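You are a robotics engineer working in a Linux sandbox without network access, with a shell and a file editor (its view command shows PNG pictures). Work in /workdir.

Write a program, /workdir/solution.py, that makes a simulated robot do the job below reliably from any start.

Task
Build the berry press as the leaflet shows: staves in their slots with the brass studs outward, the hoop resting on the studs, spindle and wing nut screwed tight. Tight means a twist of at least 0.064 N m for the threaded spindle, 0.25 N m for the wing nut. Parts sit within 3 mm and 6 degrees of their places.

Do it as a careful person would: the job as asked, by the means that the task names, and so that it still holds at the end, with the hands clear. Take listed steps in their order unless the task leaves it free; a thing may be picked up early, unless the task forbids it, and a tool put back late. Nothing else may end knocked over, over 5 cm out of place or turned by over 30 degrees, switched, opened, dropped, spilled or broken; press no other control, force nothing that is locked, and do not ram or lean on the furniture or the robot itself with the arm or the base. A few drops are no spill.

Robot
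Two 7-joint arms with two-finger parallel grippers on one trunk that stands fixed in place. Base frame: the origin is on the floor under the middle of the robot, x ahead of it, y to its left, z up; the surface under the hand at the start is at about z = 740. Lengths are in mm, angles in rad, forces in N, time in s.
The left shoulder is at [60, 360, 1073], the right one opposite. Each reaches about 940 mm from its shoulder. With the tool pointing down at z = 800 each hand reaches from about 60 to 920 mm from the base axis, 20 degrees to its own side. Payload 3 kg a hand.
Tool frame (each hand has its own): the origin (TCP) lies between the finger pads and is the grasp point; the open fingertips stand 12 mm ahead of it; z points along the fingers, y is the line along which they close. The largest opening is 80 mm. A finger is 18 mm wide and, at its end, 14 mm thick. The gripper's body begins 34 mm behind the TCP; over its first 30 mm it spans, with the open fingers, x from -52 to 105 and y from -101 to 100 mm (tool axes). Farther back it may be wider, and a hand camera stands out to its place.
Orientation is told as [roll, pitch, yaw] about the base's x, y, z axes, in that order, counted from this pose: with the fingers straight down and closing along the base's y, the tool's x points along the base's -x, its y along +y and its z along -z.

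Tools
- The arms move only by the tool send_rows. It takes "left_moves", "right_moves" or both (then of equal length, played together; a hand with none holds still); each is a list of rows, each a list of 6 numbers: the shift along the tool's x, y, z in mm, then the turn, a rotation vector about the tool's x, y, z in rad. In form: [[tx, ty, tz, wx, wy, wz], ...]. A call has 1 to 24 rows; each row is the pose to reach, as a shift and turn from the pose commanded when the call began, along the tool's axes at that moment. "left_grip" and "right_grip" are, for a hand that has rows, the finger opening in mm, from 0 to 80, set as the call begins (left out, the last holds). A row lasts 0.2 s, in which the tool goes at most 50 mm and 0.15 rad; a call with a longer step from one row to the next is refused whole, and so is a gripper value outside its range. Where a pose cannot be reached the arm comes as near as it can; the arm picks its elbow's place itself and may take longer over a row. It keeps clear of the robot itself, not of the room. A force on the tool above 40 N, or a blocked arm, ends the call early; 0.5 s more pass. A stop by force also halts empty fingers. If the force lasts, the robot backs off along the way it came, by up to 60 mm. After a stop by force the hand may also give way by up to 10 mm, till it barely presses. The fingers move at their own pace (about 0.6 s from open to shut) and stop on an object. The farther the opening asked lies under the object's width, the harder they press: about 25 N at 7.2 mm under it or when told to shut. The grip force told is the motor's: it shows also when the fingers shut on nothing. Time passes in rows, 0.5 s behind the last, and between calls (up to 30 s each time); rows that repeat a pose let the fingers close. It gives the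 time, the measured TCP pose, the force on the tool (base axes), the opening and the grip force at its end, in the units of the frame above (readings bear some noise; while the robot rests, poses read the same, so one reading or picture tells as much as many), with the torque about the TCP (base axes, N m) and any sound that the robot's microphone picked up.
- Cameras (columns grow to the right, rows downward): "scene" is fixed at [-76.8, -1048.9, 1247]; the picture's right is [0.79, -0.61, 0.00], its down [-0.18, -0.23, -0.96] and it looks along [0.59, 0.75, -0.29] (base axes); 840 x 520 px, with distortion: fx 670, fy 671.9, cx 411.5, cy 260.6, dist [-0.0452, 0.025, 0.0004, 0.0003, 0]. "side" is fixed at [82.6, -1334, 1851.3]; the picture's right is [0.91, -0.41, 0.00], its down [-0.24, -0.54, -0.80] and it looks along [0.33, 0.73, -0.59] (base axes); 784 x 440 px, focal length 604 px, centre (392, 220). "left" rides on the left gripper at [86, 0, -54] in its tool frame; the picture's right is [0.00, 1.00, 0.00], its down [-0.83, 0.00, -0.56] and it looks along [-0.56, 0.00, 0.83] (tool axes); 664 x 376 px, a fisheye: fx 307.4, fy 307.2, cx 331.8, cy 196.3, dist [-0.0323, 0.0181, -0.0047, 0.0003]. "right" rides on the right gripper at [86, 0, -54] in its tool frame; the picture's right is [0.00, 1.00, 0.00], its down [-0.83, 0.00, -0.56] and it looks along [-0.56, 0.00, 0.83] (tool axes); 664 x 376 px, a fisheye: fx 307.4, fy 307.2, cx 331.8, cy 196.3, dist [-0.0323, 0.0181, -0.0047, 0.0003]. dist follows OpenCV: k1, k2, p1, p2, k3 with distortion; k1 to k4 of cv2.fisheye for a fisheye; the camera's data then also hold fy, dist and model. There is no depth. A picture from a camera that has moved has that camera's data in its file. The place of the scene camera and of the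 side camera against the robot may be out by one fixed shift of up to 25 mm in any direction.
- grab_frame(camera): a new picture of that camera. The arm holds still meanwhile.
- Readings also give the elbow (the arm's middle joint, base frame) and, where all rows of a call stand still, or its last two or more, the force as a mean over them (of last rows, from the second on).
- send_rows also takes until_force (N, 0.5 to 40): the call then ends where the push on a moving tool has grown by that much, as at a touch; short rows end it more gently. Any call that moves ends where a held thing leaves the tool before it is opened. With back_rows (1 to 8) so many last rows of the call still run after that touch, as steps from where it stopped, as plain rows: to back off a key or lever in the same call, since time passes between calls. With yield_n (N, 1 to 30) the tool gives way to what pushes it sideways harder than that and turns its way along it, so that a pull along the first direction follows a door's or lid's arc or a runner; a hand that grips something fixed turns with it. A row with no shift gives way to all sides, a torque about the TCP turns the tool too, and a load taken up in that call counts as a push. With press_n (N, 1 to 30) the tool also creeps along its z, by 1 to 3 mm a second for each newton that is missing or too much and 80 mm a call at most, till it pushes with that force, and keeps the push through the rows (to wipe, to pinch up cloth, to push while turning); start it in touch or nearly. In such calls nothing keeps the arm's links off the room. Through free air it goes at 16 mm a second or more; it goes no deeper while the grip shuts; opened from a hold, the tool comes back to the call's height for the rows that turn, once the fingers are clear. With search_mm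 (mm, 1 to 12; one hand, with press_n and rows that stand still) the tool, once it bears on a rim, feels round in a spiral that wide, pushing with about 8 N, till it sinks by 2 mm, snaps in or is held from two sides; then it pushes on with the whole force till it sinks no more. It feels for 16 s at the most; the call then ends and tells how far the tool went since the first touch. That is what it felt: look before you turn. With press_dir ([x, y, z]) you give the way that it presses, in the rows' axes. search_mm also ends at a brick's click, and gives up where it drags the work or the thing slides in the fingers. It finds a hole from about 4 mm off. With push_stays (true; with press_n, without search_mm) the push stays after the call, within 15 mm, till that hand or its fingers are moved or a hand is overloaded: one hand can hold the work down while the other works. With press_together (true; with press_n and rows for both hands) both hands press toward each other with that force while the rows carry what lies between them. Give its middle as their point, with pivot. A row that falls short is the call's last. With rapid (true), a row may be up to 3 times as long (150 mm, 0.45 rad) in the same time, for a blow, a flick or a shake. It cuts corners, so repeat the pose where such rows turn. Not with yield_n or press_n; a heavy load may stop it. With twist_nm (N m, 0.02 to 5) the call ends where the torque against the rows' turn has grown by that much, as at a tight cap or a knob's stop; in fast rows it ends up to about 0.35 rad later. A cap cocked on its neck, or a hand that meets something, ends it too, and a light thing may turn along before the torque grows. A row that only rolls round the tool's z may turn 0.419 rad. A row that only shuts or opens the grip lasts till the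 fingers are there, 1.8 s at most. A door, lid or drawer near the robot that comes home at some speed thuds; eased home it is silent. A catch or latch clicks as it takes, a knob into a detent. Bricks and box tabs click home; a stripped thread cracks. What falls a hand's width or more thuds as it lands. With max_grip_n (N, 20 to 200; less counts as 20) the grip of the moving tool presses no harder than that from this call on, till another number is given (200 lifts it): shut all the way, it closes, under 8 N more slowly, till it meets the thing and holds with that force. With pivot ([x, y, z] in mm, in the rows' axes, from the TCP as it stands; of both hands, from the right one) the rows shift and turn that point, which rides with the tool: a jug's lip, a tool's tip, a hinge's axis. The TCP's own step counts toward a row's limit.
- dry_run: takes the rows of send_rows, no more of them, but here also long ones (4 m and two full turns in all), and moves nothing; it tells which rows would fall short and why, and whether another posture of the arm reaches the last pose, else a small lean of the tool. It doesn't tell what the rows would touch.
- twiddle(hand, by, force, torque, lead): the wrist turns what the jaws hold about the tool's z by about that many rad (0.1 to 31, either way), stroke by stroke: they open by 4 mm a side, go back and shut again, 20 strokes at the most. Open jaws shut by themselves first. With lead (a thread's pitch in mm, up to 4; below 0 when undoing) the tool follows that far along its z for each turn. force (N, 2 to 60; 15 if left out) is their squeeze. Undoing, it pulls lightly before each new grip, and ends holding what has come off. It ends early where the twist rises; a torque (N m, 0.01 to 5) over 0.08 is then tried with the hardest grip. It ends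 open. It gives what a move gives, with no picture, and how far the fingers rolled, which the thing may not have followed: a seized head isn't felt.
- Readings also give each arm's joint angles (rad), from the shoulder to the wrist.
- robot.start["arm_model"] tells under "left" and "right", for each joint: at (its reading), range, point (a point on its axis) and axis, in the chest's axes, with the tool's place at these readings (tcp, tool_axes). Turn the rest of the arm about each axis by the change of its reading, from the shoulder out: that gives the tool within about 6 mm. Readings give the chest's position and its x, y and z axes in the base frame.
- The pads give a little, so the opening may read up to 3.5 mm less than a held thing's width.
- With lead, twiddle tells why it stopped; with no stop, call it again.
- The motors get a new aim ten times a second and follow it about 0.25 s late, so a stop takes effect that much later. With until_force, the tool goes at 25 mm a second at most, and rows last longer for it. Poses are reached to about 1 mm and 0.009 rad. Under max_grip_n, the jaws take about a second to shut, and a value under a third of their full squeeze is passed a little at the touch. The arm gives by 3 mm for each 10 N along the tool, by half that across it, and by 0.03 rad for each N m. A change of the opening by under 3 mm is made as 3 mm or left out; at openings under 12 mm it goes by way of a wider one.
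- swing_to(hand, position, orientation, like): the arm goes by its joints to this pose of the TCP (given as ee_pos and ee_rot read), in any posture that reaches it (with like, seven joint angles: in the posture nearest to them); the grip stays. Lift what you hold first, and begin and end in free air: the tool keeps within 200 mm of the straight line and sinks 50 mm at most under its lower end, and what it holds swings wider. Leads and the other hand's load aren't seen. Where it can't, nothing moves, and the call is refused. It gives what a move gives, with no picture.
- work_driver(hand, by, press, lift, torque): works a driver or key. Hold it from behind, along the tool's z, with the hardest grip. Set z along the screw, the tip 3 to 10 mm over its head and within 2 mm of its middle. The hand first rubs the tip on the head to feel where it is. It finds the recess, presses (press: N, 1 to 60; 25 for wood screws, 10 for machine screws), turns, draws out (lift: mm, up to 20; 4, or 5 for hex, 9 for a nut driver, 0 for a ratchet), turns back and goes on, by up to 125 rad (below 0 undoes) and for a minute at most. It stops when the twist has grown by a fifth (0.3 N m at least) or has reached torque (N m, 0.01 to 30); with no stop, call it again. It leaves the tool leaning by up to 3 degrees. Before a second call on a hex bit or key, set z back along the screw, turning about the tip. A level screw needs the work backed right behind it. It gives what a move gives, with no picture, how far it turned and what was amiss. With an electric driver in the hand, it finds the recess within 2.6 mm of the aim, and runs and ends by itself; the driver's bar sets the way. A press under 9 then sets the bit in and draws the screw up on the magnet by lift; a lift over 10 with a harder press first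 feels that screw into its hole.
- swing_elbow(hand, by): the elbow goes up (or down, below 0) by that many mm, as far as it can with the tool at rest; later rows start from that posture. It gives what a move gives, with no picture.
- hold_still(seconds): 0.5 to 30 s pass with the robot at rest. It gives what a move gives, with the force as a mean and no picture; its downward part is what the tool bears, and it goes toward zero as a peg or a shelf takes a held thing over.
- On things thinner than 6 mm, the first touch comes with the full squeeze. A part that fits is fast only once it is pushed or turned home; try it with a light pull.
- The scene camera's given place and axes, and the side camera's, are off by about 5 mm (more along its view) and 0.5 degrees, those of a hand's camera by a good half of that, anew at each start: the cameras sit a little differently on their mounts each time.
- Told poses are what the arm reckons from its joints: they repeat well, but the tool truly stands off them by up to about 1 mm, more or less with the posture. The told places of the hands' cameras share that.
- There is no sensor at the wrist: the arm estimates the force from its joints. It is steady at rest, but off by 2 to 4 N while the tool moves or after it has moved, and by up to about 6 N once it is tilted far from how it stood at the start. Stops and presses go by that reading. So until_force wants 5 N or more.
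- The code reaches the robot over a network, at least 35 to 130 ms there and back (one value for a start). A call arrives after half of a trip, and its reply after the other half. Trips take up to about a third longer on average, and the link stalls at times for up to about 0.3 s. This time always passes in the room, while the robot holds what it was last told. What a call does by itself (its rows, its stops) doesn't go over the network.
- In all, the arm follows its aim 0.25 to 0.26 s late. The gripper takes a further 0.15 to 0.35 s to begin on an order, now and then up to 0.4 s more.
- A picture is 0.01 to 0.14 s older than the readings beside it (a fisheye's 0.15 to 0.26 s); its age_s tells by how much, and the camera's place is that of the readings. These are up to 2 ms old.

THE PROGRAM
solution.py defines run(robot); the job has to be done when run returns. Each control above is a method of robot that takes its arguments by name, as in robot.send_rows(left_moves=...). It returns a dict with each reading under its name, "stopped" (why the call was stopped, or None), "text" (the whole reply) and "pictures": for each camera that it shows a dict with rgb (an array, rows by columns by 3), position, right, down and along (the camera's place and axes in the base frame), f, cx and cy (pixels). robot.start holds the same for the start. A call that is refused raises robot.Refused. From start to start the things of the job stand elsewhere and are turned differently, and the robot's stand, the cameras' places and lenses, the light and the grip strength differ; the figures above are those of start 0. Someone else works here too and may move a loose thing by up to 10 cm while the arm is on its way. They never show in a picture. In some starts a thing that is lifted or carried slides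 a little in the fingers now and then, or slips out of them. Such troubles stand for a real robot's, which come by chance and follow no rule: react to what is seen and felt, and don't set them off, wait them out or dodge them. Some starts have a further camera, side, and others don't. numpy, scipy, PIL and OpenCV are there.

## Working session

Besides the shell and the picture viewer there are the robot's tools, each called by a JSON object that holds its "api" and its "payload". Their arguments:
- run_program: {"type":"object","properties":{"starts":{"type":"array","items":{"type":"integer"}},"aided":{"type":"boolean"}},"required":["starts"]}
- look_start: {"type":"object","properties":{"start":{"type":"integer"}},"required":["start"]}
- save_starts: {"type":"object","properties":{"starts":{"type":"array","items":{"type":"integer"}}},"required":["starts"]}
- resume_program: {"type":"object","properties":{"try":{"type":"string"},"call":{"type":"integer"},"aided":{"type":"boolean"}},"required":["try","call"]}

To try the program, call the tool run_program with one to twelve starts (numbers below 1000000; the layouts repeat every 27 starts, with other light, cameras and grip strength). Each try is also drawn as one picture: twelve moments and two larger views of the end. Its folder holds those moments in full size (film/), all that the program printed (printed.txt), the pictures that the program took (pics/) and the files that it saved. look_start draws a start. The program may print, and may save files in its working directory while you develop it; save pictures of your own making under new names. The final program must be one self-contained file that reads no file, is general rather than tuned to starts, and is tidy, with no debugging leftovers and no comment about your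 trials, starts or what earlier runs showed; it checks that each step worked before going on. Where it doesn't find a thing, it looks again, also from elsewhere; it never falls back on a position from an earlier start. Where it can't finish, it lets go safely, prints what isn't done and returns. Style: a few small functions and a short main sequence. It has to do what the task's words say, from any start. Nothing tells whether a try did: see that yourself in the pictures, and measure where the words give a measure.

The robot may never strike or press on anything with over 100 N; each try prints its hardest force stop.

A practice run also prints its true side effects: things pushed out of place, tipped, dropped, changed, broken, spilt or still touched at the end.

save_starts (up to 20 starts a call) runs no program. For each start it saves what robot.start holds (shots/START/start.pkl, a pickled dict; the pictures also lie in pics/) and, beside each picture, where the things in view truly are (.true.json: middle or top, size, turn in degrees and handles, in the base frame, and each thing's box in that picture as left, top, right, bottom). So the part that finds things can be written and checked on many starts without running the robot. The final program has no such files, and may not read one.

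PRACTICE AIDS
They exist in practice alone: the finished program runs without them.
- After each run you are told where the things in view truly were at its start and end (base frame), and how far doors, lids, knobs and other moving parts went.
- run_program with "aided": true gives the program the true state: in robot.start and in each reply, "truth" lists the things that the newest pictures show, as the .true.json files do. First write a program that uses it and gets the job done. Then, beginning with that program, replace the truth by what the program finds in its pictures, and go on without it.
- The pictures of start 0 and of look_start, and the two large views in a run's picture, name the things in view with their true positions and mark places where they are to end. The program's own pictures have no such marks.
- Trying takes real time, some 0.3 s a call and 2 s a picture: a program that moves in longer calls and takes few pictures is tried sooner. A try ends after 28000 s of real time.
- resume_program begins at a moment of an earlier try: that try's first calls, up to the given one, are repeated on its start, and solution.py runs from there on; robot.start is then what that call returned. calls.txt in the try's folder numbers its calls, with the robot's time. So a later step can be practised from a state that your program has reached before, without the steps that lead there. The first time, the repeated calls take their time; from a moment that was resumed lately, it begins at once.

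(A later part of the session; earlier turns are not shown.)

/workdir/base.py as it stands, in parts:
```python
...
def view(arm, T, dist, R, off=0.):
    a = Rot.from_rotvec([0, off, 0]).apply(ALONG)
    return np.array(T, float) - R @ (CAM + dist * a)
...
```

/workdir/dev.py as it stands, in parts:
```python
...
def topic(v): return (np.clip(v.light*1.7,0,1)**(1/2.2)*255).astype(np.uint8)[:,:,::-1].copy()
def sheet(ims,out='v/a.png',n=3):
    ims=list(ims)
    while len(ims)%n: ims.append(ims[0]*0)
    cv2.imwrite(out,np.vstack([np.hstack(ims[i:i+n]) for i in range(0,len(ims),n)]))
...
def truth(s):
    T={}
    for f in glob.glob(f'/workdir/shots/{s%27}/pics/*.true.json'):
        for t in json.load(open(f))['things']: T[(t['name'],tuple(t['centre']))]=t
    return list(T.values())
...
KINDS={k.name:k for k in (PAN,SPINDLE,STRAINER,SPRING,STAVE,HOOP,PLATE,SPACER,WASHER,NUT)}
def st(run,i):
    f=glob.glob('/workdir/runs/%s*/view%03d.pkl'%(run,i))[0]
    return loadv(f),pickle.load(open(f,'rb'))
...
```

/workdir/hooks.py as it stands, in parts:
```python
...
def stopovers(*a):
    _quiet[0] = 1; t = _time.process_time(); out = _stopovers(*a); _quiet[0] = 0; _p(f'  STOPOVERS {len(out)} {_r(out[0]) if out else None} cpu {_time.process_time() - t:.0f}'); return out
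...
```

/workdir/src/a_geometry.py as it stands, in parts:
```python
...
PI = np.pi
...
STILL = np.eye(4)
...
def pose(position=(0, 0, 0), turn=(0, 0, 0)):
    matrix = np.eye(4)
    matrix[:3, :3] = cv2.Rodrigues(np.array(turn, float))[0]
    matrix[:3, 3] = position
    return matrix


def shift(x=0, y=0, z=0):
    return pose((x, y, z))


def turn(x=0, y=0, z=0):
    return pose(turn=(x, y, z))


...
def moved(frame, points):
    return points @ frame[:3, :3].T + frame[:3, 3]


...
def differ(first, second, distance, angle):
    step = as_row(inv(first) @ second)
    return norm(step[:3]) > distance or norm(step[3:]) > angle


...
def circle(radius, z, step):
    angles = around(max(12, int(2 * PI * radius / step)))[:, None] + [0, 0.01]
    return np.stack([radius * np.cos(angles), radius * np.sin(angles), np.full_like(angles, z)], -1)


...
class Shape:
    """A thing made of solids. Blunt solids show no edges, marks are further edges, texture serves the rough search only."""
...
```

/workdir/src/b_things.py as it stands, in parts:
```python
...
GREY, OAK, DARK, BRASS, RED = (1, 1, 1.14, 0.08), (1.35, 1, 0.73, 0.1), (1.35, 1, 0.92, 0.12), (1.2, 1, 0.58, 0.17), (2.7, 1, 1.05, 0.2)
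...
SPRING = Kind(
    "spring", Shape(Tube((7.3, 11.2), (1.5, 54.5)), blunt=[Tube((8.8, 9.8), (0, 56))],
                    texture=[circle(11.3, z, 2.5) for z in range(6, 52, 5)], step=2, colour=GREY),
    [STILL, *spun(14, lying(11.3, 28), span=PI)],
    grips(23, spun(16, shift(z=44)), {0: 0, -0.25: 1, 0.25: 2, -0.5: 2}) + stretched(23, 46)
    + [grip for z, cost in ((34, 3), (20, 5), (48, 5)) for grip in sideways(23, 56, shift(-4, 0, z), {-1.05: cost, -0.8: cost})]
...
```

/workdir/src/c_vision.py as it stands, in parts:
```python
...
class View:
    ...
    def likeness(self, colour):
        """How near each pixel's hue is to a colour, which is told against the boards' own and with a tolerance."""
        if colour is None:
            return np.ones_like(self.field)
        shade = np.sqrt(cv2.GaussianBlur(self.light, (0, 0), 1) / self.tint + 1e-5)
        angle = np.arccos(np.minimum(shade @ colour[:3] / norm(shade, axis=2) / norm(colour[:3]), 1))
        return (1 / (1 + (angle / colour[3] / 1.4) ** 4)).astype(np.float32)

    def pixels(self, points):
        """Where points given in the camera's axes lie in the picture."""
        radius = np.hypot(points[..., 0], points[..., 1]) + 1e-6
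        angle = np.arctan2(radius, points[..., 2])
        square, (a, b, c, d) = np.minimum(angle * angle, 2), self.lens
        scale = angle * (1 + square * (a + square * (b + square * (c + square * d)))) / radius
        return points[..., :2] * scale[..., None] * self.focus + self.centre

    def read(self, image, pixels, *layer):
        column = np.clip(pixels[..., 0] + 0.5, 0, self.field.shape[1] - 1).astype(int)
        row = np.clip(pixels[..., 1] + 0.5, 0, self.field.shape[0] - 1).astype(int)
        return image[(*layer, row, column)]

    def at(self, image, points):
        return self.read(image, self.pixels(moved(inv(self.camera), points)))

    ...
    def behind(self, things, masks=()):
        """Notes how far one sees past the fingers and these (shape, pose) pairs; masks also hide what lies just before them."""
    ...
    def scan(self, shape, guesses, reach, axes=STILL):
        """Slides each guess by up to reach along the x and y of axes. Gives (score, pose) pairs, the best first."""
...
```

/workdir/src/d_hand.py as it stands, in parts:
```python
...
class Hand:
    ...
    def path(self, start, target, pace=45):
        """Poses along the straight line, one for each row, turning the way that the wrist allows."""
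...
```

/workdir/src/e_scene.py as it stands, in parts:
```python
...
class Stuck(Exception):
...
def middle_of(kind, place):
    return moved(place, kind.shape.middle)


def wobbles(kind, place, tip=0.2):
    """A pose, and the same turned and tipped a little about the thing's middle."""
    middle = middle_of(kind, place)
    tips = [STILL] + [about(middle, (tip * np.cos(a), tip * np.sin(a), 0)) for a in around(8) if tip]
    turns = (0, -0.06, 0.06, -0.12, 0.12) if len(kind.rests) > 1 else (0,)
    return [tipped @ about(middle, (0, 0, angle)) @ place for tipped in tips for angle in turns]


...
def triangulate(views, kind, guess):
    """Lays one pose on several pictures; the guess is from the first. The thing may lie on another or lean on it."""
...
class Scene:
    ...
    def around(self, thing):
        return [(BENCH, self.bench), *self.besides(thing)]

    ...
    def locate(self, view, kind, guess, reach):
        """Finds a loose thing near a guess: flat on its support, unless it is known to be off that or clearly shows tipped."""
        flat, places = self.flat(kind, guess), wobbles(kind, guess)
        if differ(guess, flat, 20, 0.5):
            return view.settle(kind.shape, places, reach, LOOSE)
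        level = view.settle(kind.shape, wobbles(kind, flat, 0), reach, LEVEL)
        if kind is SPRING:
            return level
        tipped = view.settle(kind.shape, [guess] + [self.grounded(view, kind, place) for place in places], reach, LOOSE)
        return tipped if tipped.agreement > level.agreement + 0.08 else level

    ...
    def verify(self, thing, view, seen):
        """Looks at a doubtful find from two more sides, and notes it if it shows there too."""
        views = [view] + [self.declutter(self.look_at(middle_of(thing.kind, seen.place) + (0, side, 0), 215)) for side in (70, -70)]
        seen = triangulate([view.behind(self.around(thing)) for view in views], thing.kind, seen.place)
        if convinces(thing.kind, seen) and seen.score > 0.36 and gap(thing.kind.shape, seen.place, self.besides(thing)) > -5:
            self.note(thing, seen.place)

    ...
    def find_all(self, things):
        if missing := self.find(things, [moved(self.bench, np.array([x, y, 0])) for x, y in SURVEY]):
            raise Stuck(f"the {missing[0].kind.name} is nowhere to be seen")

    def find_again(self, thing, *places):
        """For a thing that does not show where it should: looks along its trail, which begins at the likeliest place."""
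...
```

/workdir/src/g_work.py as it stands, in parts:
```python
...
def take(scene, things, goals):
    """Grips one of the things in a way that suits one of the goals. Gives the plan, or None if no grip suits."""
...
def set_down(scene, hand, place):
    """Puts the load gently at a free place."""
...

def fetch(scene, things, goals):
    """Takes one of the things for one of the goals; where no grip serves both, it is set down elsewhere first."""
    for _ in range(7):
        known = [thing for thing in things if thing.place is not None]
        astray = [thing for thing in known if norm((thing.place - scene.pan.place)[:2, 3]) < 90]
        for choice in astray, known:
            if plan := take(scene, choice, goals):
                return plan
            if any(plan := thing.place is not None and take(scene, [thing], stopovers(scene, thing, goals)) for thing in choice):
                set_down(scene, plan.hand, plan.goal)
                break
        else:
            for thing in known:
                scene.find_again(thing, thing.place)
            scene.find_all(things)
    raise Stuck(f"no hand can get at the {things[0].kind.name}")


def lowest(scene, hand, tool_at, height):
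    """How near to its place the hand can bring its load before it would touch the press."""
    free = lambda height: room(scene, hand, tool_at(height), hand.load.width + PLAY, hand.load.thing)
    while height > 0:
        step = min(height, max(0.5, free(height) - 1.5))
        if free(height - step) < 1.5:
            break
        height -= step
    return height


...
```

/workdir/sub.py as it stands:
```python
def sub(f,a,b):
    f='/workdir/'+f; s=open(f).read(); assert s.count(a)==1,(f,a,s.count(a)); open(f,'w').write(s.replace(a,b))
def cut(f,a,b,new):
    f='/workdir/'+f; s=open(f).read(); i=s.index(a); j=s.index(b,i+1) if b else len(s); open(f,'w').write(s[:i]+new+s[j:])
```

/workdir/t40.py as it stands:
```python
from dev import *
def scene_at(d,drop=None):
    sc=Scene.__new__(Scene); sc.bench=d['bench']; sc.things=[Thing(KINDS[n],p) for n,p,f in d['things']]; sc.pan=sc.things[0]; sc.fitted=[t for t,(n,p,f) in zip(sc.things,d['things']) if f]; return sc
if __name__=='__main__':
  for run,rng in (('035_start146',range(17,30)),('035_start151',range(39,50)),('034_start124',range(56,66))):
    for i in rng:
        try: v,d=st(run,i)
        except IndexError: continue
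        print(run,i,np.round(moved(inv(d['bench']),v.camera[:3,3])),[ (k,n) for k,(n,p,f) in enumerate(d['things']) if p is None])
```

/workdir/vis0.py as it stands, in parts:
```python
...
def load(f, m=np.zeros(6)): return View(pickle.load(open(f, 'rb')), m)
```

View /workdir/v/a.png

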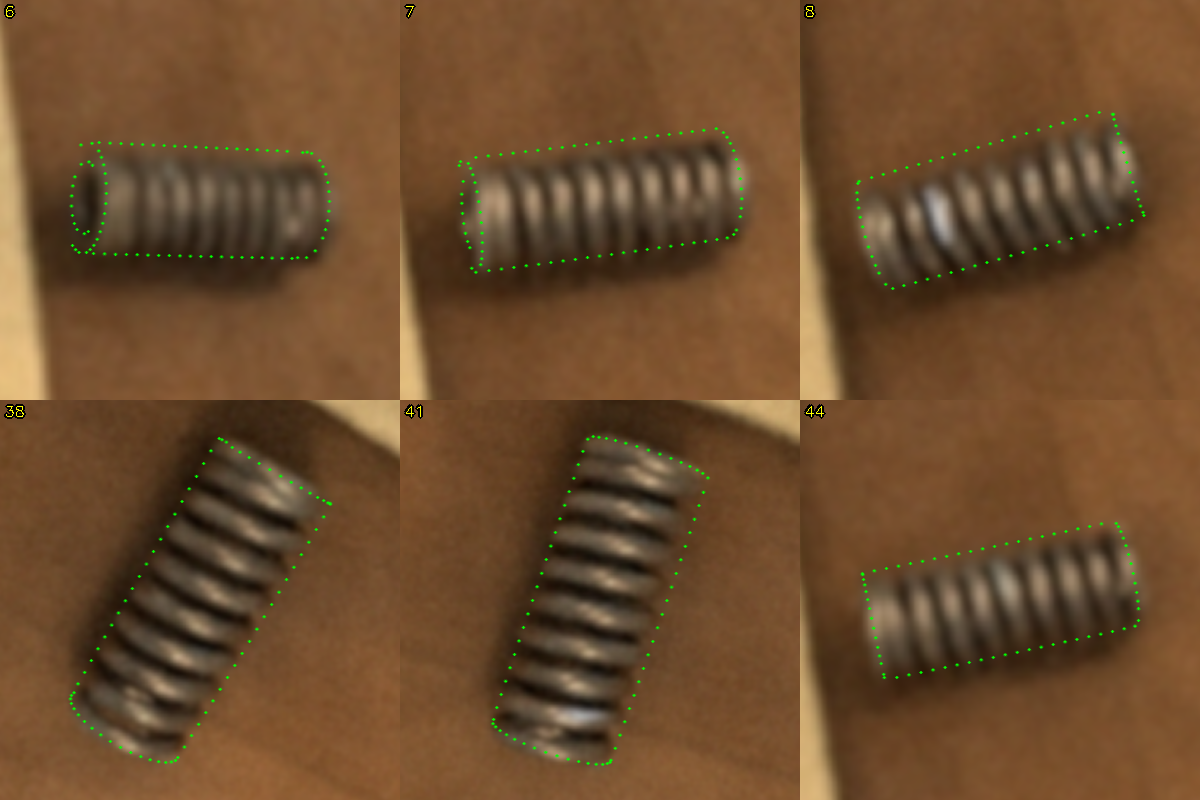

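```bash
cd /workdir && cat > t45.py <<'EOF'
from t40 import *
import re
cases=[]
for d in sorted(glob.glob('runs/03[456]_*')):
    s=int(d.split('start')[1]); run=d[5:]
    t=[t for t in truth(s) if 'spring' in t['name']]
    if not t: continue
    t=t[0]; R=turn(z=np.radians(t['yaw']+90))@(turn(y=PI/2) if t['tilt']>60 else STILL)
    T=pose(np.array(t['centre'],float))@R@shift(z=-28)
    log=open(d+'/log.txt').read()
    ids=sorted({6,7,8}|{int(x) for x in re.findall(r'follow v(\d+) spring',log)[:1]})
    for i in ids:
        v,dd=st(run,i)
        if norm(middle_of(SPRING,T)-v.camera[:3,3])<450 and v.at(v.behind([]).depth,middle_of(SPRING,T))>1000: cases.append((run,i,t['tilt']>60,T,dd['bench']))
pickle.dump(cases,open('springs.pkl','wb')); print(len(cases))
full=SPRING.shape
only=Shape(blunt=full.solids,marks=[circle(11.3,z,2.5) for z in np.arange(3,54,3.3)])
for run,i,ly,T,b in cases[::2]:
    v,dd=st(run,i); v.behind([]); sc,P=v.scan(full,wobbles(SPRING,T,0),10)[0]; so,P2=v.scan(only,wobbles(SPRING,T,0),10)[0]
    px=v.pixels(moved(inv(v.camera)@P,full.core)); shade=np.sqrt(v.read(cv2.GaussianBlur(v.light,(0,0),1),px)/v.tint).mean(0)
    print(run[9:],i,'LY' if ly else 'up',int(norm(middle_of(SPRING,T)-v.camera[:3,3])),f'{sc:.2f} only {so:.2f} grey {v.read(v.likeness(GREY),px).mean():.2f}',np.round(shade/shade[1],2),np.round((P-T)[:2,3]),np.round((P2-T)[:2,3]))
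EOF
python3 t45.py
```

```text
77
108 6 LY 426 0.45 only 0.41 grey 0.84 [1.02 1.   1.14] [2. 0.] [-2. -3.]
108 8 LY 249 0.41 only 0.46 grey 0.80 [1.02 1.   1.13] [3. 0.] [-0.  8.]
109 25 up 156 0.67 only 0.62 grey 0.99 [0.99 1.   1.16] [0. 0.] [ 0. -1.]
110 7 LY 339 0.52 only 0.54 grey 0.88 [1.05 1.   1.14] [ 2. -3.] [-2.  0.]
114 6 LY 312 0.48 only 0.49 grey 0.89 [0.99 1.   1.17] [ 5. -2.] [2. 0.]
114 26 LY 141 0.46 only 0.52 grey 0.82 [1.01 1.   1.15] [4. 0.] [1. 0.]
115 7 LY 343 0.43 only 0.45 grey 0.84 [1.04 1.   1.12] [2. 3.] [ 2. -2.]
117 6 up 376 0.50 only 0.42 grey 0.98 [1.02 1.   1.1 ] [0. 0.] [-3.  0.]
117 8 up 226 0.49 only 0.46 grey 0.97 [1.03 1.   1.09] [-2.  2.] [8. 0.]
121 6 up 286 0.60 only 0.57 grey 0.96 [1.   1.   1.15] [0. 0.] [-5.  0.]
121 31 up 146 0.65 only 0.64 grey 0.98 [0.99 1.   1.14] [0. 0.] [0. 6.]
124 31 LY 126 0.40 only 0.48 grey 0.76 [1.01 1.   1.19] [-1.  1.] [0. 1.]
127 7 up 316 0.58 only 0.56 grey 0.98 [1.01 1.   1.1 ] [ 0. -2.] [ 0. -2.]
127 30 up 147 0.59 only 0.59 grey 0.99 [1.   1.   1.13] [ 1. -1.] [0. 6.]
128 7 LY 335 0.54 only 0.51 grey 0.90 [1.01 1.   1.17] [-4. -3.] [-4.  7.]
132 6 up 365 0.59 only 0.57 grey 0.90 [0.95 1.   1.16] [0. 0.] [-3.  3.]
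132 8 up 386 0.57 only 0.57 grey 0.98 [0.97 1.   1.14] [ 3. -3.] [-7. 10.]
134 6 LY 326 0.48 only 0.50 grey 0.91 [1.   1.   1.18] [-8. -2.] [-8. -2.]
135 6 LY 429 0.47 only 0.46 grey 0.81 [1.04 1.   1.1 ] [-0. -3.] [-2. -6.]
135 8 LY 355 0.54 only 0.51 grey 0.83 [1.02 1.   1.13] [-2.  0.] [-2.  0.]
137 6 LY 405 0.46 only 0.43 grey 0.82 [1.04 1.   1.1 ] [0. 0.] [-2. -0.]
137 8 LY 348 0.54 only 0.52 grey 0.94 [1.   1.   1.14] [ 0. -2.] [ 2. -5.]
141 6 LY 312 0.48 only 0.50 grey 0.84 [1.03 1.   1.13] [5. 0.] [3. 3.]
142 7 LY 249 0.44 only 0.48 grey 0.80 [1.01 1.   1.18] [0. 0.] [0. 6.]
142 26 LY 136 0.44 only 0.49 grey 0.82 [0.99 1.   1.21] [ 0. -1.] [-3. -3.]
143 25 up 154 0.65 only 0.65 grey 0.99 [1.   1.   1.13] [-1.  0.] [-1. -1.]
144 7 up 370 0.56 only 0.56 grey 0.98 [1.02 1.   1.12] [ 7. -3.] [10. -3.]
144 27 up 137 0.69 only 0.66 grey 0.99 [1.01 1.   1.17] [0. 2.] [0. 4.]
146 7 LY 247 0.40 only 0.46 grey 0.77 [1.08 1.   1.09] [2. 0.] [1. 0.]
148 6 up 291 0.61 only 0.57 grey 0.98 [0.99 1.   1.16] [0. 0.] [-2.  0.]
151 7 LY 393 0.45 only 0.41 grey 0.84 [1.07 1.   1.11] [3. 0.] [10. -5.]
151 26 LY 135 0.42 only 0.50 grey 0.77 [1.06 1.   1.1 ] [-1. -2.] [-2. -3.]
154 7 up 399 0.48 only 0.42 grey 0.99 [1.   1.   1.12] [0. 0.] [-7. -3.]
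154 29 up 145 0.55 only 0.54 grey 0.99 [0.99 1.   1.13] [0. 0.] [-1.  9.]
155 7 LY 252 0.47 only 0.50 grey 0.81 [1.04 1.   1.09] [2. 6.] [-2.  8.]
155 28 LY 138 0.46 only 0.53 grey 0.88 [0.99 1.   1.15] [0. 5.] [-0.  4.]
161 7 LY 257 0.49 only 0.53 grey 0.86 [0.99 1.   1.22] [2. 2.] [-4.  0.]
200 7 LY 302 0.40 only 0.41 grey 0.79 [1.04 1.   1.12] [ 1. -5.] [ 1. -2.]
200 38 LY 170 0.46 only 0.50 grey 0.82 [1.02 1.   1.14] [0. 1.] [ 0. -3.]
```

```bash
cd /workdir && cat > /tmp/e4.py <<'EOF'
from sub import *
sub('src/e_scene.py','''        if differ(guess, flat, 20, 0.5):
''','''        if differ(guess, flat, 20, 0.5) and kind is not SPRING:
''')
sub('src/e_scene.py','''        seen = triangulate([view.behind(self.around(thing)) for view in views], thing.kind, seen.place)
''','''        views = [view.behind(self.around(thing)) for view in views]
        seen = self.locate(views[1], SPRING, seen.place, 12) if thing.kind is SPRING else triangulate(views, thing.kind, seen.place)
''')
cut('src/g_work.py','def fetch(','def lowest(','''def fetch(scene, things, goals):
    """Takes one of the things for one of the goals, first any that is in the press. If no grip serves both, it is set down elsewhere first."""
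    known = lambda things: [thing for thing in things if thing.place is not None]
    for _ in range(8):
        choice = [thing for thing in known(things) if norm((thing.place - scene.pan.place)[:2, 3]) < 90] or things
        if plan := take(scene, choice, goals):
            return plan
        if any(plan := take(scene, [thing], stopovers(scene, thing, goals)) for thing in known(choice)):
            set_down(scene, plan.hand, plan.goal)
            continue
        for thing in known(choice):
            scene.find_again(thing, thing.place)
        scene.find_all(things)
    raise Stuck(f"no hand can get at the {things[0].kind.name}")


''')
EOF
PYTHONPATH=/workdir python3 /tmp/e4.py && ./build.sh drop.py
```

```text
1434 solution.py
```

{"api": "run_program", "payload": {"starts": [201,203,204,205,207,209,211,213], "aided": true}}

```text
start 201: the program ran to its end; ended at 530 s after 425 calls; force stops 0; side effects: none; picture: runs/037_start201/film.png
truly, at the start (base frame, mm): berry press pan middle [795.0, 39.0, 767.0], turned -85.0 degrees; oak stave middle [614.0, 419.0, 800.0], turned -90.0 degrees; oak stave middle [614.0, 367.0, 800.0], turned -90.0 degrees; oak stave middle [614.0, 315.0, 800.0], turned -90.0 degrees; oak stave middle [614.0, 263.0, 800.0], turned -90.0 degrees; oak stave middle [614.0, 211.0, 800.0], turned -90.0 degrees; oak stave middle [674.0, 419.0, 800.0], turned -90.0 degrees; oak stave middle [674.0, 367.0, 800.0], turned -90.0 degrees; oak stave middle [674.0, 315.0, 800.0], turned -90.0 degrees; oak stave middle [674.0, 263.0, 800.0], turned -90.0 degrees; oak stave middle [674.0, 211.0, 800.0], turned -90.0 degrees; steel hoop middle [800.0, 315.0, 758.0], turned -90.0 degrees; strainer disc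 middle [835.0, -130.0, 761.0], turned -90.0 degrees; return spring middle [750.0, -315.0, 778.0], turned -90.0 degrees; pressure plate middle [715.0, -132.0, 765.0], turned -90.0 degrees; dark spacer middle [798.0, -376.0, 753.0], turned 103.0 degrees
truly, at the end (base frame, mm): berry press pan middle [610.0, 45.0, 767.0], turned -83.0 degrees; oak stave middle [614.0, 423.0, 801.0], turned -90.0 degrees; oak stave middle [614.0, 384.0, 800.0], turned -90.0 degrees; oak stave middle [614.0, 341.0, 795.0], turned -90.0 degrees; oak stave middle [614.0, 292.0, 789.0], turned -90.0 degrees; oak stave middle [614.0, 211.0, 800.0], turned -90.0 degrees; oak stave middle [674.0, 419.0, 800.0], turned -90.0 degrees; oak stave middle [672.0, 326.0, 810.0], turned -93.0 degrees; oak stave middle [674.0, 297.0, 800.0], turned -90.0 degrees; oak stave middle [674.0, 258.0, 801.0], turned -90.0 degrees; oak stave middle [674.0, 211.0, 800.0], turned -90.0 degrees; steel hoop middle [800.0, 316.0, 758.0], turned -91.0 degrees; strainer disc middle [835.0, -131.0, 761.0], turned -90.0 degrees; return spring middle [750.0, -314.0, 778.0], turned -91.0 degrees; pressure plate middle [681.0, -63.0, 786.0], turned -68.0 degrees; dark spacer middle [798.0, -376.0, 753.0], turned 103.0 degrees

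start 203: the program ran to its end; ended at 648 s after 495 calls; force stops 0; side effects: none; picture: runs/037_start203/film.png
truly, at the start (base frame, mm): berry press pan middle [806.0, -35.0, 767.0], turned -89.0 degrees; oak stave middle [615.0, 312.0, 800.0], turned -90.0 degrees; oak stave middle [615.0, 260.0, 800.0], turned -90.0 degrees; oak stave middle [615.0, 208.0, 800.0], turned -90.0 degrees; oak stave middle [615.0, 156.0, 800.0], turned -90.0 degrees; oak stave middle [615.0, 104.0, 800.0], turned -90.0 degrees; oak stave middle [675.0, 312.0, 800.0], turned -90.0 degrees; oak stave middle [675.0, 260.0, 800.0], turned -90.0 degrees; oak stave middle [675.0, 208.0, 800.0], turned -90.0 degrees; oak stave middle [675.0, 156.0, 800.0], turned -90.0 degrees; oak stave middle [675.0, 104.0, 800.0], turned -90.0 degrees; steel hoop middle [801.0, 208.0, 758.0], turned -90.0 degrees; strainer disc middle [832.0, -199.0, 761.0], turned 176.0 degrees; return spring middle [776.0, -442.0, 778.0], turned 121.0 degrees; pressure plate middle [715.0, -239.0, 765.0], turned -90.0 degrees; dark spacer middle [835.0, -340.0, 758.0], turned -90.0 degrees
truly, at the end (base frame, mm): berry press pan middle [612.0, -25.0, 767.0], turned -88.0 degrees; oak stave middle [615.0, 312.0, 800.0], turned -90.0 degrees; oak stave middle [615.0, 260.0, 800.0], turned -90.0 degrees; oak stave middle [614.0, 195.0, 801.0], turned -90.0 degrees; oak stave middle [615.0, 156.0, 800.0], turned -90.0 degrees; oak stave middle [615.0, 104.0, 800.0], turned -90.0 degrees; oak stave middle [675.0, 312.0, 800.0], turned -90.0 degrees; oak stave middle [675.0, 226.0, 810.0], turned -90.0 degrees; oak stave middle [675.0, 194.0, 801.0], turned -90.0 degrees; oak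 stave middle [675.0, 155.0, 800.0], turned -88.0 degrees; oak stave middle [675.0, 104.0, 800.0], turned -90.0 degrees; steel hoop middle [800.0, 208.0, 758.0], turned -91.0 degrees; strainer disc middle [832.0, -199.0, 761.0], turned -178.0 degrees; return spring middle [693.0, -388.0, 761.0], turned -107.0 degrees; pressure plate middle [642.0, -59.0, 807.0], turned -51.0 degrees; dark spacer middle [835.0, -340.0, 758.0], turned -90.0 degrees

start 204: the program ran to its end; ended at 600 s after 485 calls; force stops 1, the hardest at 44 N; side effects: none; picture: runs/037_start204/film.png
truly, at the start (base frame, mm): berry press pan middle [817.0, -39.0, 767.0], turned -93.0 degrees; oak stave middle [614.0, 319.0, 800.0], turned -90.0 degrees; oak stave middle [614.0, 267.0, 800.0], turned -90.0 degrees; oak stave middle [614.0, 215.0, 800.0], turned -90.0 degrees; oak stave middle [614.0, 163.0, 800.0], turned -90.0 degrees; oak stave middle [614.0, 111.0, 800.0], turned -90.0 degrees; oak stave middle [674.0, 319.0, 800.0], turned -90.0 degrees; oak stave middle [674.0, 267.0, 800.0], turned -90.0 degrees; oak stave middle [674.0, 215.0, 800.0], turned -90.0 degrees; oak stave middle [674.0, 163.0, 800.0], turned -90.0 degrees; oak stave middle [674.0, 111.0, 800.0], turned -90.0 degrees; steel hoop middle [800.0, 215.0, 758.0], turned -90.0 degrees; strainer disc middle [898.0, -204.0, 759.0], turned 156.0 degrees; return spring middle [591.0, -365.0, 778.0], turned 37.0 degrees; pressure plate middle [715.0, -232.0, 765.0], turned -90.0 degrees; dark spacer middle [823.0, -474.0, 753.0], turned -99.0 degrees
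truly, at the end (base frame, mm): berry press pan middle [612.0, -17.0, 767.0], turned -93.0 degrees; oak stave middle [614.0, 319.0, 800.0], turned -90.0 degrees; oak stave middle [614.0, 267.0, 800.0], turned -90.0 degrees; oak stave middle [614.0, 215.0, 800.0], turned -90.0 degrees; oak stave middle [614.0, 163.0, 800.0], turned -90.0 degrees; oak stave middle [614.0, 111.0, 800.0], turned -90.0 degrees; oak stave middle [679.0, 305.0, 801.0], turned -90.0 degrees; oak stave middle [674.0, 267.0, 800.0], turned -92.0 degrees; oak stave middle [674.0, 215.0, 800.0], turned -90.0 degrees; oak stave middle [674.0, 163.0, 800.0], turned -90.0 degrees; oak stave middle [674.0, 111.0, 800.0], turned -90.0 degrees; steel hoop middle [800.0, 214.0, 758.0], turned -90.0 degrees; strainer disc middle [897.0, -204.0, 760.0], turned 155.0 degrees; return spring middle [553.0, -368.0, 751.0], turned 94.0 degrees; pressure plate middle [716.0, -233.0, 765.0], turned -90.0 degrees; dark spacer middle [824.0, -474.0, 753.0], turned -100.0 degrees

start 205: the program ran to its end; ended at 896 s after 569 calls; force stops 0; side effects: none; picture: runs/037_start205/film.png
truly, at the start (base frame, mm): berry press pan middle [798.0, -4.0, 767.0], turned -97.0 degrees; oak stave middle [614.0, 369.0, 800.0], turned -90.0 degrees; oak stave middle [614.0, 317.0, 800.0], turned -90.0 degrees; oak stave middle [614.0, 265.0, 800.0], turned -90.0 degrees; oak stave middle [614.0, 213.0, 800.0], turned -90.0 degrees; oak stave middle [614.0, 161.0, 800.0], turned -90.0 degrees; oak stave middle [674.0, 369.0, 800.0], turned -90.0 degrees; oak stave middle [674.0, 317.0, 800.0], turned -90.0 degrees; oak stave middle [674.0, 265.0, 800.0], turned -90.0 degrees; oak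 stave middle [674.0, 213.0, 800.0], turned -90.0 degrees; oak stave middle [674.0, 161.0, 800.0], turned -90.0 degrees; steel hoop middle [800.0, 265.0, 758.0], turned -90.0 degrees; strainer disc middle [835.0, -180.0, 761.0], turned -90.0 degrees; return spring middle [938.0, -301.0, 751.0], turned -90.0 degrees; pressure plate middle [715.0, -182.0, 765.0], turned -90.0 degrees; dark spacer middle [835.0, -283.0, 758.0], turned -90.0 degrees
truly, at the end (base frame, mm): berry press pan middle [610.0, 22.0, 767.0], turned -101.0 degrees; oak stave middle [617.0, 384.0, 801.0], turned -90.0 degrees; oak stave middle [614.0, 317.0, 800.0], turned -90.0 degrees; oak stave middle [614.0, 265.0, 800.0], turned -90.0 degrees; oak stave middle [674.0, -7.0, 824.0], turned 61.0 degrees; oak stave middle [615.0, -35.0, 824.0], turned -11.0 degrees; oak stave middle [571.0, 11.0, 824.0], turned -83.0 degrees; oak stave middle [665.0, 57.0, 824.0], turned 133.0 degrees; oak stave middle [674.0, 265.0, 800.0], turned -90.0 degrees; oak stave middle [674.0, 212.0, 800.0], turned -90.0 degrees; oak stave middle [678.0, 174.0, 801.0], turned -89.0 degrees; steel hoop middle [799.0, 265.0, 758.0], turned -90.0 degrees; strainer disc middle [625.0, 18.0, 785.0], turned -123.0 degrees; return spring middle [626.0, 19.0, 824.0], turned -123.0 degrees; pressure plate middle [702.0, -153.0, 765.0], turned -82.0 degrees; dark spacer middle [835.0, -282.0, 758.0], turned -90.0 degrees

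start 207: the program ran to its end; ended at 576 s after 474 calls; force stops 0; side effects: none; picture: runs/037_start207/film.png
truly, at the start (base frame, mm): berry press pan middle [796.0, 43.0, 767.0], turned -94.0 degrees; oak stave middle [616.0, 418.0, 800.0], turned -91.0 degrees; oak stave middle [615.0, 366.0, 800.0], turned -91.0 degrees; oak stave middle [614.0, 314.0, 800.0], turned -91.0 degrees; oak stave middle [613.0, 262.0, 800.0], turned -91.0 degrees; oak stave middle [611.0, 210.0, 800.0], turned -91.0 degrees; oak stave middle [676.0, 416.0, 800.0], turned -91.0 degrees; oak stave middle [675.0, 364.0, 800.0], turned -91.0 degrees; oak stave middle [674.0, 312.0, 800.0], turned -91.0 degrees; oak stave middle [673.0, 260.0, 800.0], turned -91.0 degrees; oak stave middle [671.0, 208.0, 800.0], turned -91.0 degrees; steel hoop middle [800.0, 309.0, 758.0], turned -91.0 degrees; strainer disc middle [824.0, -137.0, 761.0], turned -91.0 degrees; return spring middle [733.0, -399.0, 751.0], turned 176.0 degrees; pressure plate middle [590.0, -87.0, 765.0], turned -24.0 degrees; dark spacer middle [821.0, -240.0, 758.0], turned -91.0 degrees
truly, at the end (base frame, mm): berry press pan middle [603.0, 56.0, 767.0], turned -96.0 degrees; oak stave middle [616.0, 418.0, 800.0], turned -91.0 degrees; oak stave middle [615.0, 366.0, 800.0], turned -91.0 degrees; oak stave middle [614.0, 314.0, 800.0], turned -91.0 degrees; oak stave middle [650.0, 316.0, 774.0], turned 166.0 degrees; oak stave middle [611.0, 210.0, 800.0], turned -91.0 degrees; oak stave middle [676.0, 417.0, 800.0], turned -91.0 degrees; oak stave middle [675.0, 364.0, 800.0], turned -89.0 degrees; oak stave middle [683.0, 312.0, 801.0], turned -91.0 degrees; oak stave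 middle [673.0, 260.0, 800.0], turned -91.0 degrees; oak stave middle [692.0, 165.0, 765.0], turned -170.0 degrees; steel hoop middle [800.0, 309.0, 758.0], turned -91.0 degrees; strainer disc middle [824.0, -136.0, 761.0], turned -91.0 degrees; return spring middle [732.0, -399.0, 751.0], turned 177.0 degrees; pressure plate middle [590.0, -87.0, 765.0], turned -21.0 degrees; dark spacer middle [821.0, -239.0, 758.0], turned -91.0 degrees

start 209: the program ran to its end; ended at 750 s after 492 calls; force stops 1, the hardest at 40 N; side effects: none; picture: runs/037_start209/film.png
truly, at the start (base frame, mm): berry press pan middle [805.0, 148.0, 767.0], turned -87.0 degrees; oak stave middle [613.0, 511.0, 800.0], turned -90.0 degrees; oak stave middle [613.0, 459.0, 800.0], turned -90.0 degrees; oak stave middle [614.0, 407.0, 800.0], turned -90.0 degrees; oak stave middle [614.0, 355.0, 800.0], turned -90.0 degrees; oak stave middle [614.0, 303.0, 800.0], turned -90.0 degrees; oak stave middle [673.0, 511.0, 800.0], turned -90.0 degrees; oak stave middle [673.0, 459.0, 800.0], turned -90.0 degrees; oak stave middle [674.0, 407.0, 800.0], turned -90.0 degrees; oak stave middle [674.0, 355.0, 800.0], turned -90.0 degrees; oak stave middle [674.0, 303.0, 800.0], turned -90.0 degrees; steel hoop middle [800.0, 408.0, 758.0], turned -90.0 degrees; strainer disc middle [838.0, -36.0, 761.0], turned -90.0 degrees; return spring middle [770.0, -296.0, 751.0], turned -178.0 degrees; pressure plate middle [615.0, 15.0, 765.0], turned 104.0 degrees; dark spacer middle [839.0, -139.0, 758.0], turned -90.0 degrees
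truly, at the end (base frame, mm): berry press pan middle [629.0, 147.0, 767.0], turned -98.0 degrees; oak stave middle [613.0, 511.0, 800.0], turned -90.0 degrees; oak stave middle [613.0, 459.0, 800.0], turned -90.0 degrees; oak stave middle [613.0, 406.0, 800.0], turned -90.0 degrees; oak stave middle [614.0, 355.0, 800.0], turned -87.0 degrees; oak stave middle [615.0, 303.0, 800.0], turned -89.0 degrees; oak stave middle [590.0, 135.0, 824.0], turned -80.0 degrees; oak stave middle [673.0, 459.0, 800.0], turned -90.0 degrees; oak stave middle [674.0, 407.0, 800.0], turned -90.0 degrees; oak stave middle [673.0, 355.0, 800.0], turned -90.0 degrees; oak stave middle [684.0, 303.0, 801.0], turned -90.0 degrees; steel hoop middle [731.0, 298.0, 765.0], turned -92.0 degrees; strainer disc middle [645.0, 144.0, 785.0], turned -120.0 degrees; return spring middle [645.0, 143.0, 824.0], turned 127.0 degrees; pressure plate middle [615.0, 15.0, 765.0], turned 108.0 degrees; dark spacer middle [838.0, -139.0, 758.0], turned -90.0 degrees

start 211: the program ran to its end; ended at 520 s after 424 calls; force stops 0; side effects: none; picture: runs/037_start211/film.png
truly, at the start (base frame, mm): berry press pan middle [814.0, -52.0, 767.0], turned -83.0 degrees; oak stave middle [648.0, 320.0, 800.0], turned -91.0 degrees; oak stave middle [646.0, 268.0, 800.0], turned -91.0 degrees; oak stave middle [645.0, 216.0, 800.0], turned -91.0 degrees; oak stave middle [644.0, 164.0, 800.0], turned -91.0 degrees; oak stave middle [643.0, 112.0, 800.0], turned -91.0 degrees; oak stave middle [708.0, 319.0, 800.0], turned -91.0 degrees; oak stave middle [706.0, 267.0, 800.0], turned -91.0 degrees; oak stave middle [705.0, 215.0, 800.0], turned -91.0 degrees; oak stave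 middle [704.0, 163.0, 800.0], turned -91.0 degrees; oak stave middle [703.0, 111.0, 800.0], turned -91.0 degrees; steel hoop middle [831.0, 212.0, 758.0], turned -91.0 degrees; strainer disc middle [857.0, -234.0, 761.0], turned -91.0 degrees; return spring middle [608.0, -423.0, 778.0], turned -29.0 degrees; pressure plate middle [737.0, -233.0, 765.0], turned -91.0 degrees; dark spacer middle [854.0, -337.0, 758.0], turned -91.0 degrees
truly, at the end (base frame, mm): berry press pan middle [634.0, -22.0, 767.0], turned -90.0 degrees; oak stave middle [647.0, 339.0, 800.0], turned -91.0 degrees; oak stave middle [646.0, 268.0, 800.0], turned -91.0 degrees; oak stave middle [637.0, 225.0, 800.0], turned -94.0 degrees; oak stave middle [644.0, 164.0, 800.0], turned -91.0 degrees; oak stave middle [643.0, 112.0, 800.0], turned -91.0 degrees; oak stave middle [708.0, 319.0, 800.0], turned -91.0 degrees; oak stave middle [706.0, 267.0, 800.0], turned -91.0 degrees; oak stave middle [705.0, 215.0, 800.0], turned -91.0 degrees; oak stave middle [704.0, 176.0, 801.0], turned -91.0 degrees; oak stave middle [703.0, 111.0, 800.0], turned -91.0 degrees; steel hoop middle [830.0, 212.0, 758.0], turned -92.0 degrees; strainer disc middle [870.0, -228.0, 761.0], turned -87.0 degrees; return spring middle [571.0, -405.0, 751.0], turned 87.0 degrees; pressure plate middle [750.0, -237.0, 765.0], turned -85.0 degrees; dark spacer middle [876.0, -331.0, 758.0], turned -90.0 degrees

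start 213: the program ran to its end; ended at 610 s after 477 calls; force stops 0; side effects: none; picture: runs/037_start213/film.png
truly, at the start (base frame, mm): berry press pan middle [806.0, -159.0, 767.0], turned -90.0 degrees; oak stave middle [656.0, 221.0, 800.0], turned -93.0 degrees; oak stave middle [653.0, 169.0, 800.0], turned -93.0 degrees; oak stave middle [650.0, 117.0, 800.0], turned -93.0 degrees; oak stave middle [647.0, 65.0, 800.0], turned -93.0 degrees; oak stave middle [644.0, 13.0, 800.0], turned -93.0 degrees; oak stave middle [715.0, 218.0, 800.0], turned -93.0 degrees; oak stave middle [713.0, 166.0, 800.0], turned -93.0 degrees; oak stave middle [710.0, 114.0, 800.0], turned -93.0 degrees; oak stave middle [707.0, 62.0, 800.0], turned -93.0 degrees; oak stave middle [704.0, 10.0, 800.0], turned -93.0 degrees; steel hoop middle [836.0, 107.0, 758.0], turned -93.0 degrees; strainer disc middle [847.0, -339.0, 761.0], turned -93.0 degrees; return spring middle [701.0, -541.0, 778.0], turned 175.0 degrees; pressure plate middle [620.0, -266.0, 764.0], turned -131.0 degrees; dark spacer middle [841.0, -442.0, 758.0], turned -93.0 degrees
truly, at the end (base frame, mm): berry press pan middle [635.0, -109.0, 767.0], turned -93.0 degrees; oak stave middle [655.0, 221.0, 800.0], turned -93.0 degrees; oak stave middle [662.0, 179.0, 802.0], turned -90.0 degrees; oak stave middle [650.0, 117.0, 800.0], turned -93.0 degrees; oak stave middle [647.0, 65.0, 800.0], turned -93.0 degrees; oak stave middle [574.0, -13.0, 768.0], turned -131.0 degrees; oak stave middle [715.0, 218.0, 800.0], turned -94.0 degrees; oak stave middle [713.0, 166.0, 800.0], turned -93.0 degrees; oak stave middle [710.0, 114.0, 800.0], turned -93.0 degrees; oak stave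 middle [707.0, 62.0, 800.0], turned -93.0 degrees; oak stave middle [704.0, 10.0, 800.0], turned -93.0 degrees; steel hoop middle [836.0, 108.0, 758.0], turned -92.0 degrees; strainer disc middle [854.0, -339.0, 761.0], turned -91.0 degrees; return spring middle [715.0, -545.0, 778.0], turned 178.0 degrees; pressure plate middle [623.0, -270.0, 763.0], turned -128.0 degrees; dark spacer middle [852.0, -440.0, 758.0], turned -91.0 degrees
```

```bash
cd /workdir && cat > t46.py <<'EOF'
from t40 import *
def drops(batch='037'):
    out=[]
    for d in sorted(glob.glob(f'runs/{batch}_*')):
        if not os.path.exists(d+'/drops.pkl'): continue
        f=open(d+'/drops.pkl','rb')
        while True:
            try: out.append((d[5:],*pickle.load(f)))
            except EOFError: break
    return out
def crop(v,p,half,size,label):
    c=v.pixels(moved(inv(v.camera),p)); sc=size/2/half
    im=cv2.warpAffine(topic(v),np.array([[-sc,0,size/2+sc*c[0]],[0,-sc,size/2+sc*c[1]]]),(size,size),flags=cv2.INTER_AREA)
    cv2.putText(im,label,(3,13),0,.42,(0,0,0),3); cv2.putText(im,label,(3,13),0,.42,(0,255,255),1); return im
if __name__=='__main__':
    D=drops(); print(len(D),collections.Counter(d[1] for d in D))
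    for name,sel in (('a',lambda k:k=='stave'),('b',lambda k:k!='stave')):
        ims=[]
        for n,(run,k,idx,vs,origin,loss) in enumerate(D):
            if sel(k):
                v,d=st(run,vs[1]); p=middle_of(KINDS[k],loss); p[2]=780
                ims.append(crop(v,p,115,190 if name=='a' else 150,f'{n} {run[-3:]} h{(loss-origin)[2,3]:.0f}'))
        sheet(ims,out=f'v/{name}.png',n=7 if name=='a' else 9)
EOF
python3 t46.py; grep -h "  ! " runs/037_*/log.txt | grep -v "twid\|touch" | cut -c1-330 | head
```

```text
84 Counter({'stave': 29, 'hoop': 8, 'pressure plate': 8, 'spacer': 8, 'washer': 7, 'spindle': 6, 'strainer disc': 6, 'spring': 6, 'wing nut': 6})
[131 220s]   ! send r  [845.9, -309.5, 991.4] [0.5, -0.4, 0.6] 80.0 {'heard': 'thud'} 
[190 286s]   ! send r  [749.9, -314.1, 903.6] [0.3, 0.6, -1.4] 79.7 {'heard': 'thud'} 
[253 350s]   ! send l  [675.7, 365.5, 954.2] [-0.8, 0.4, 0.9] 80.0 {'heard': 'thud'} 
[376 483s]   ! send r  [636.4, -153.0, 900.9] [0.2, -0.1, 0.2] 80.0 {'heard': 'thud'} 
[405 512s]   ! send r  [604.1, -247.8, 855.2] [-0.3, 1.8, -2.0] 80.0 {'heard': 'thud'} 
[124 223s]   ! send r  [845.6, -417.4, 1009.9] [0.8, 0.4, 3.2] 79.6 {'heard': 'thud'} 
[185 293s]   ! send r  [745.8, -358.7, 920.3] [0.6, 0.6, 1.5] 80.0 {'heard': 'thud'} 
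[214 325s]   ! send r  [616.9, 208.1, 946.8] [1.5, 0.2, 2.1] 80.0 {'heard': 'thud'} 
[387 537s]   ! send r  [642.8, -60.7, 943.7] [1.0, 0.4, 2.0] 79.8 {'heard': 'thud'} 
[446 599s]   ! send r  [641.2, -332.4, 888.3] [0.8, -0.7, 1.9] 80.0 {'heard': 'thud'} 
```

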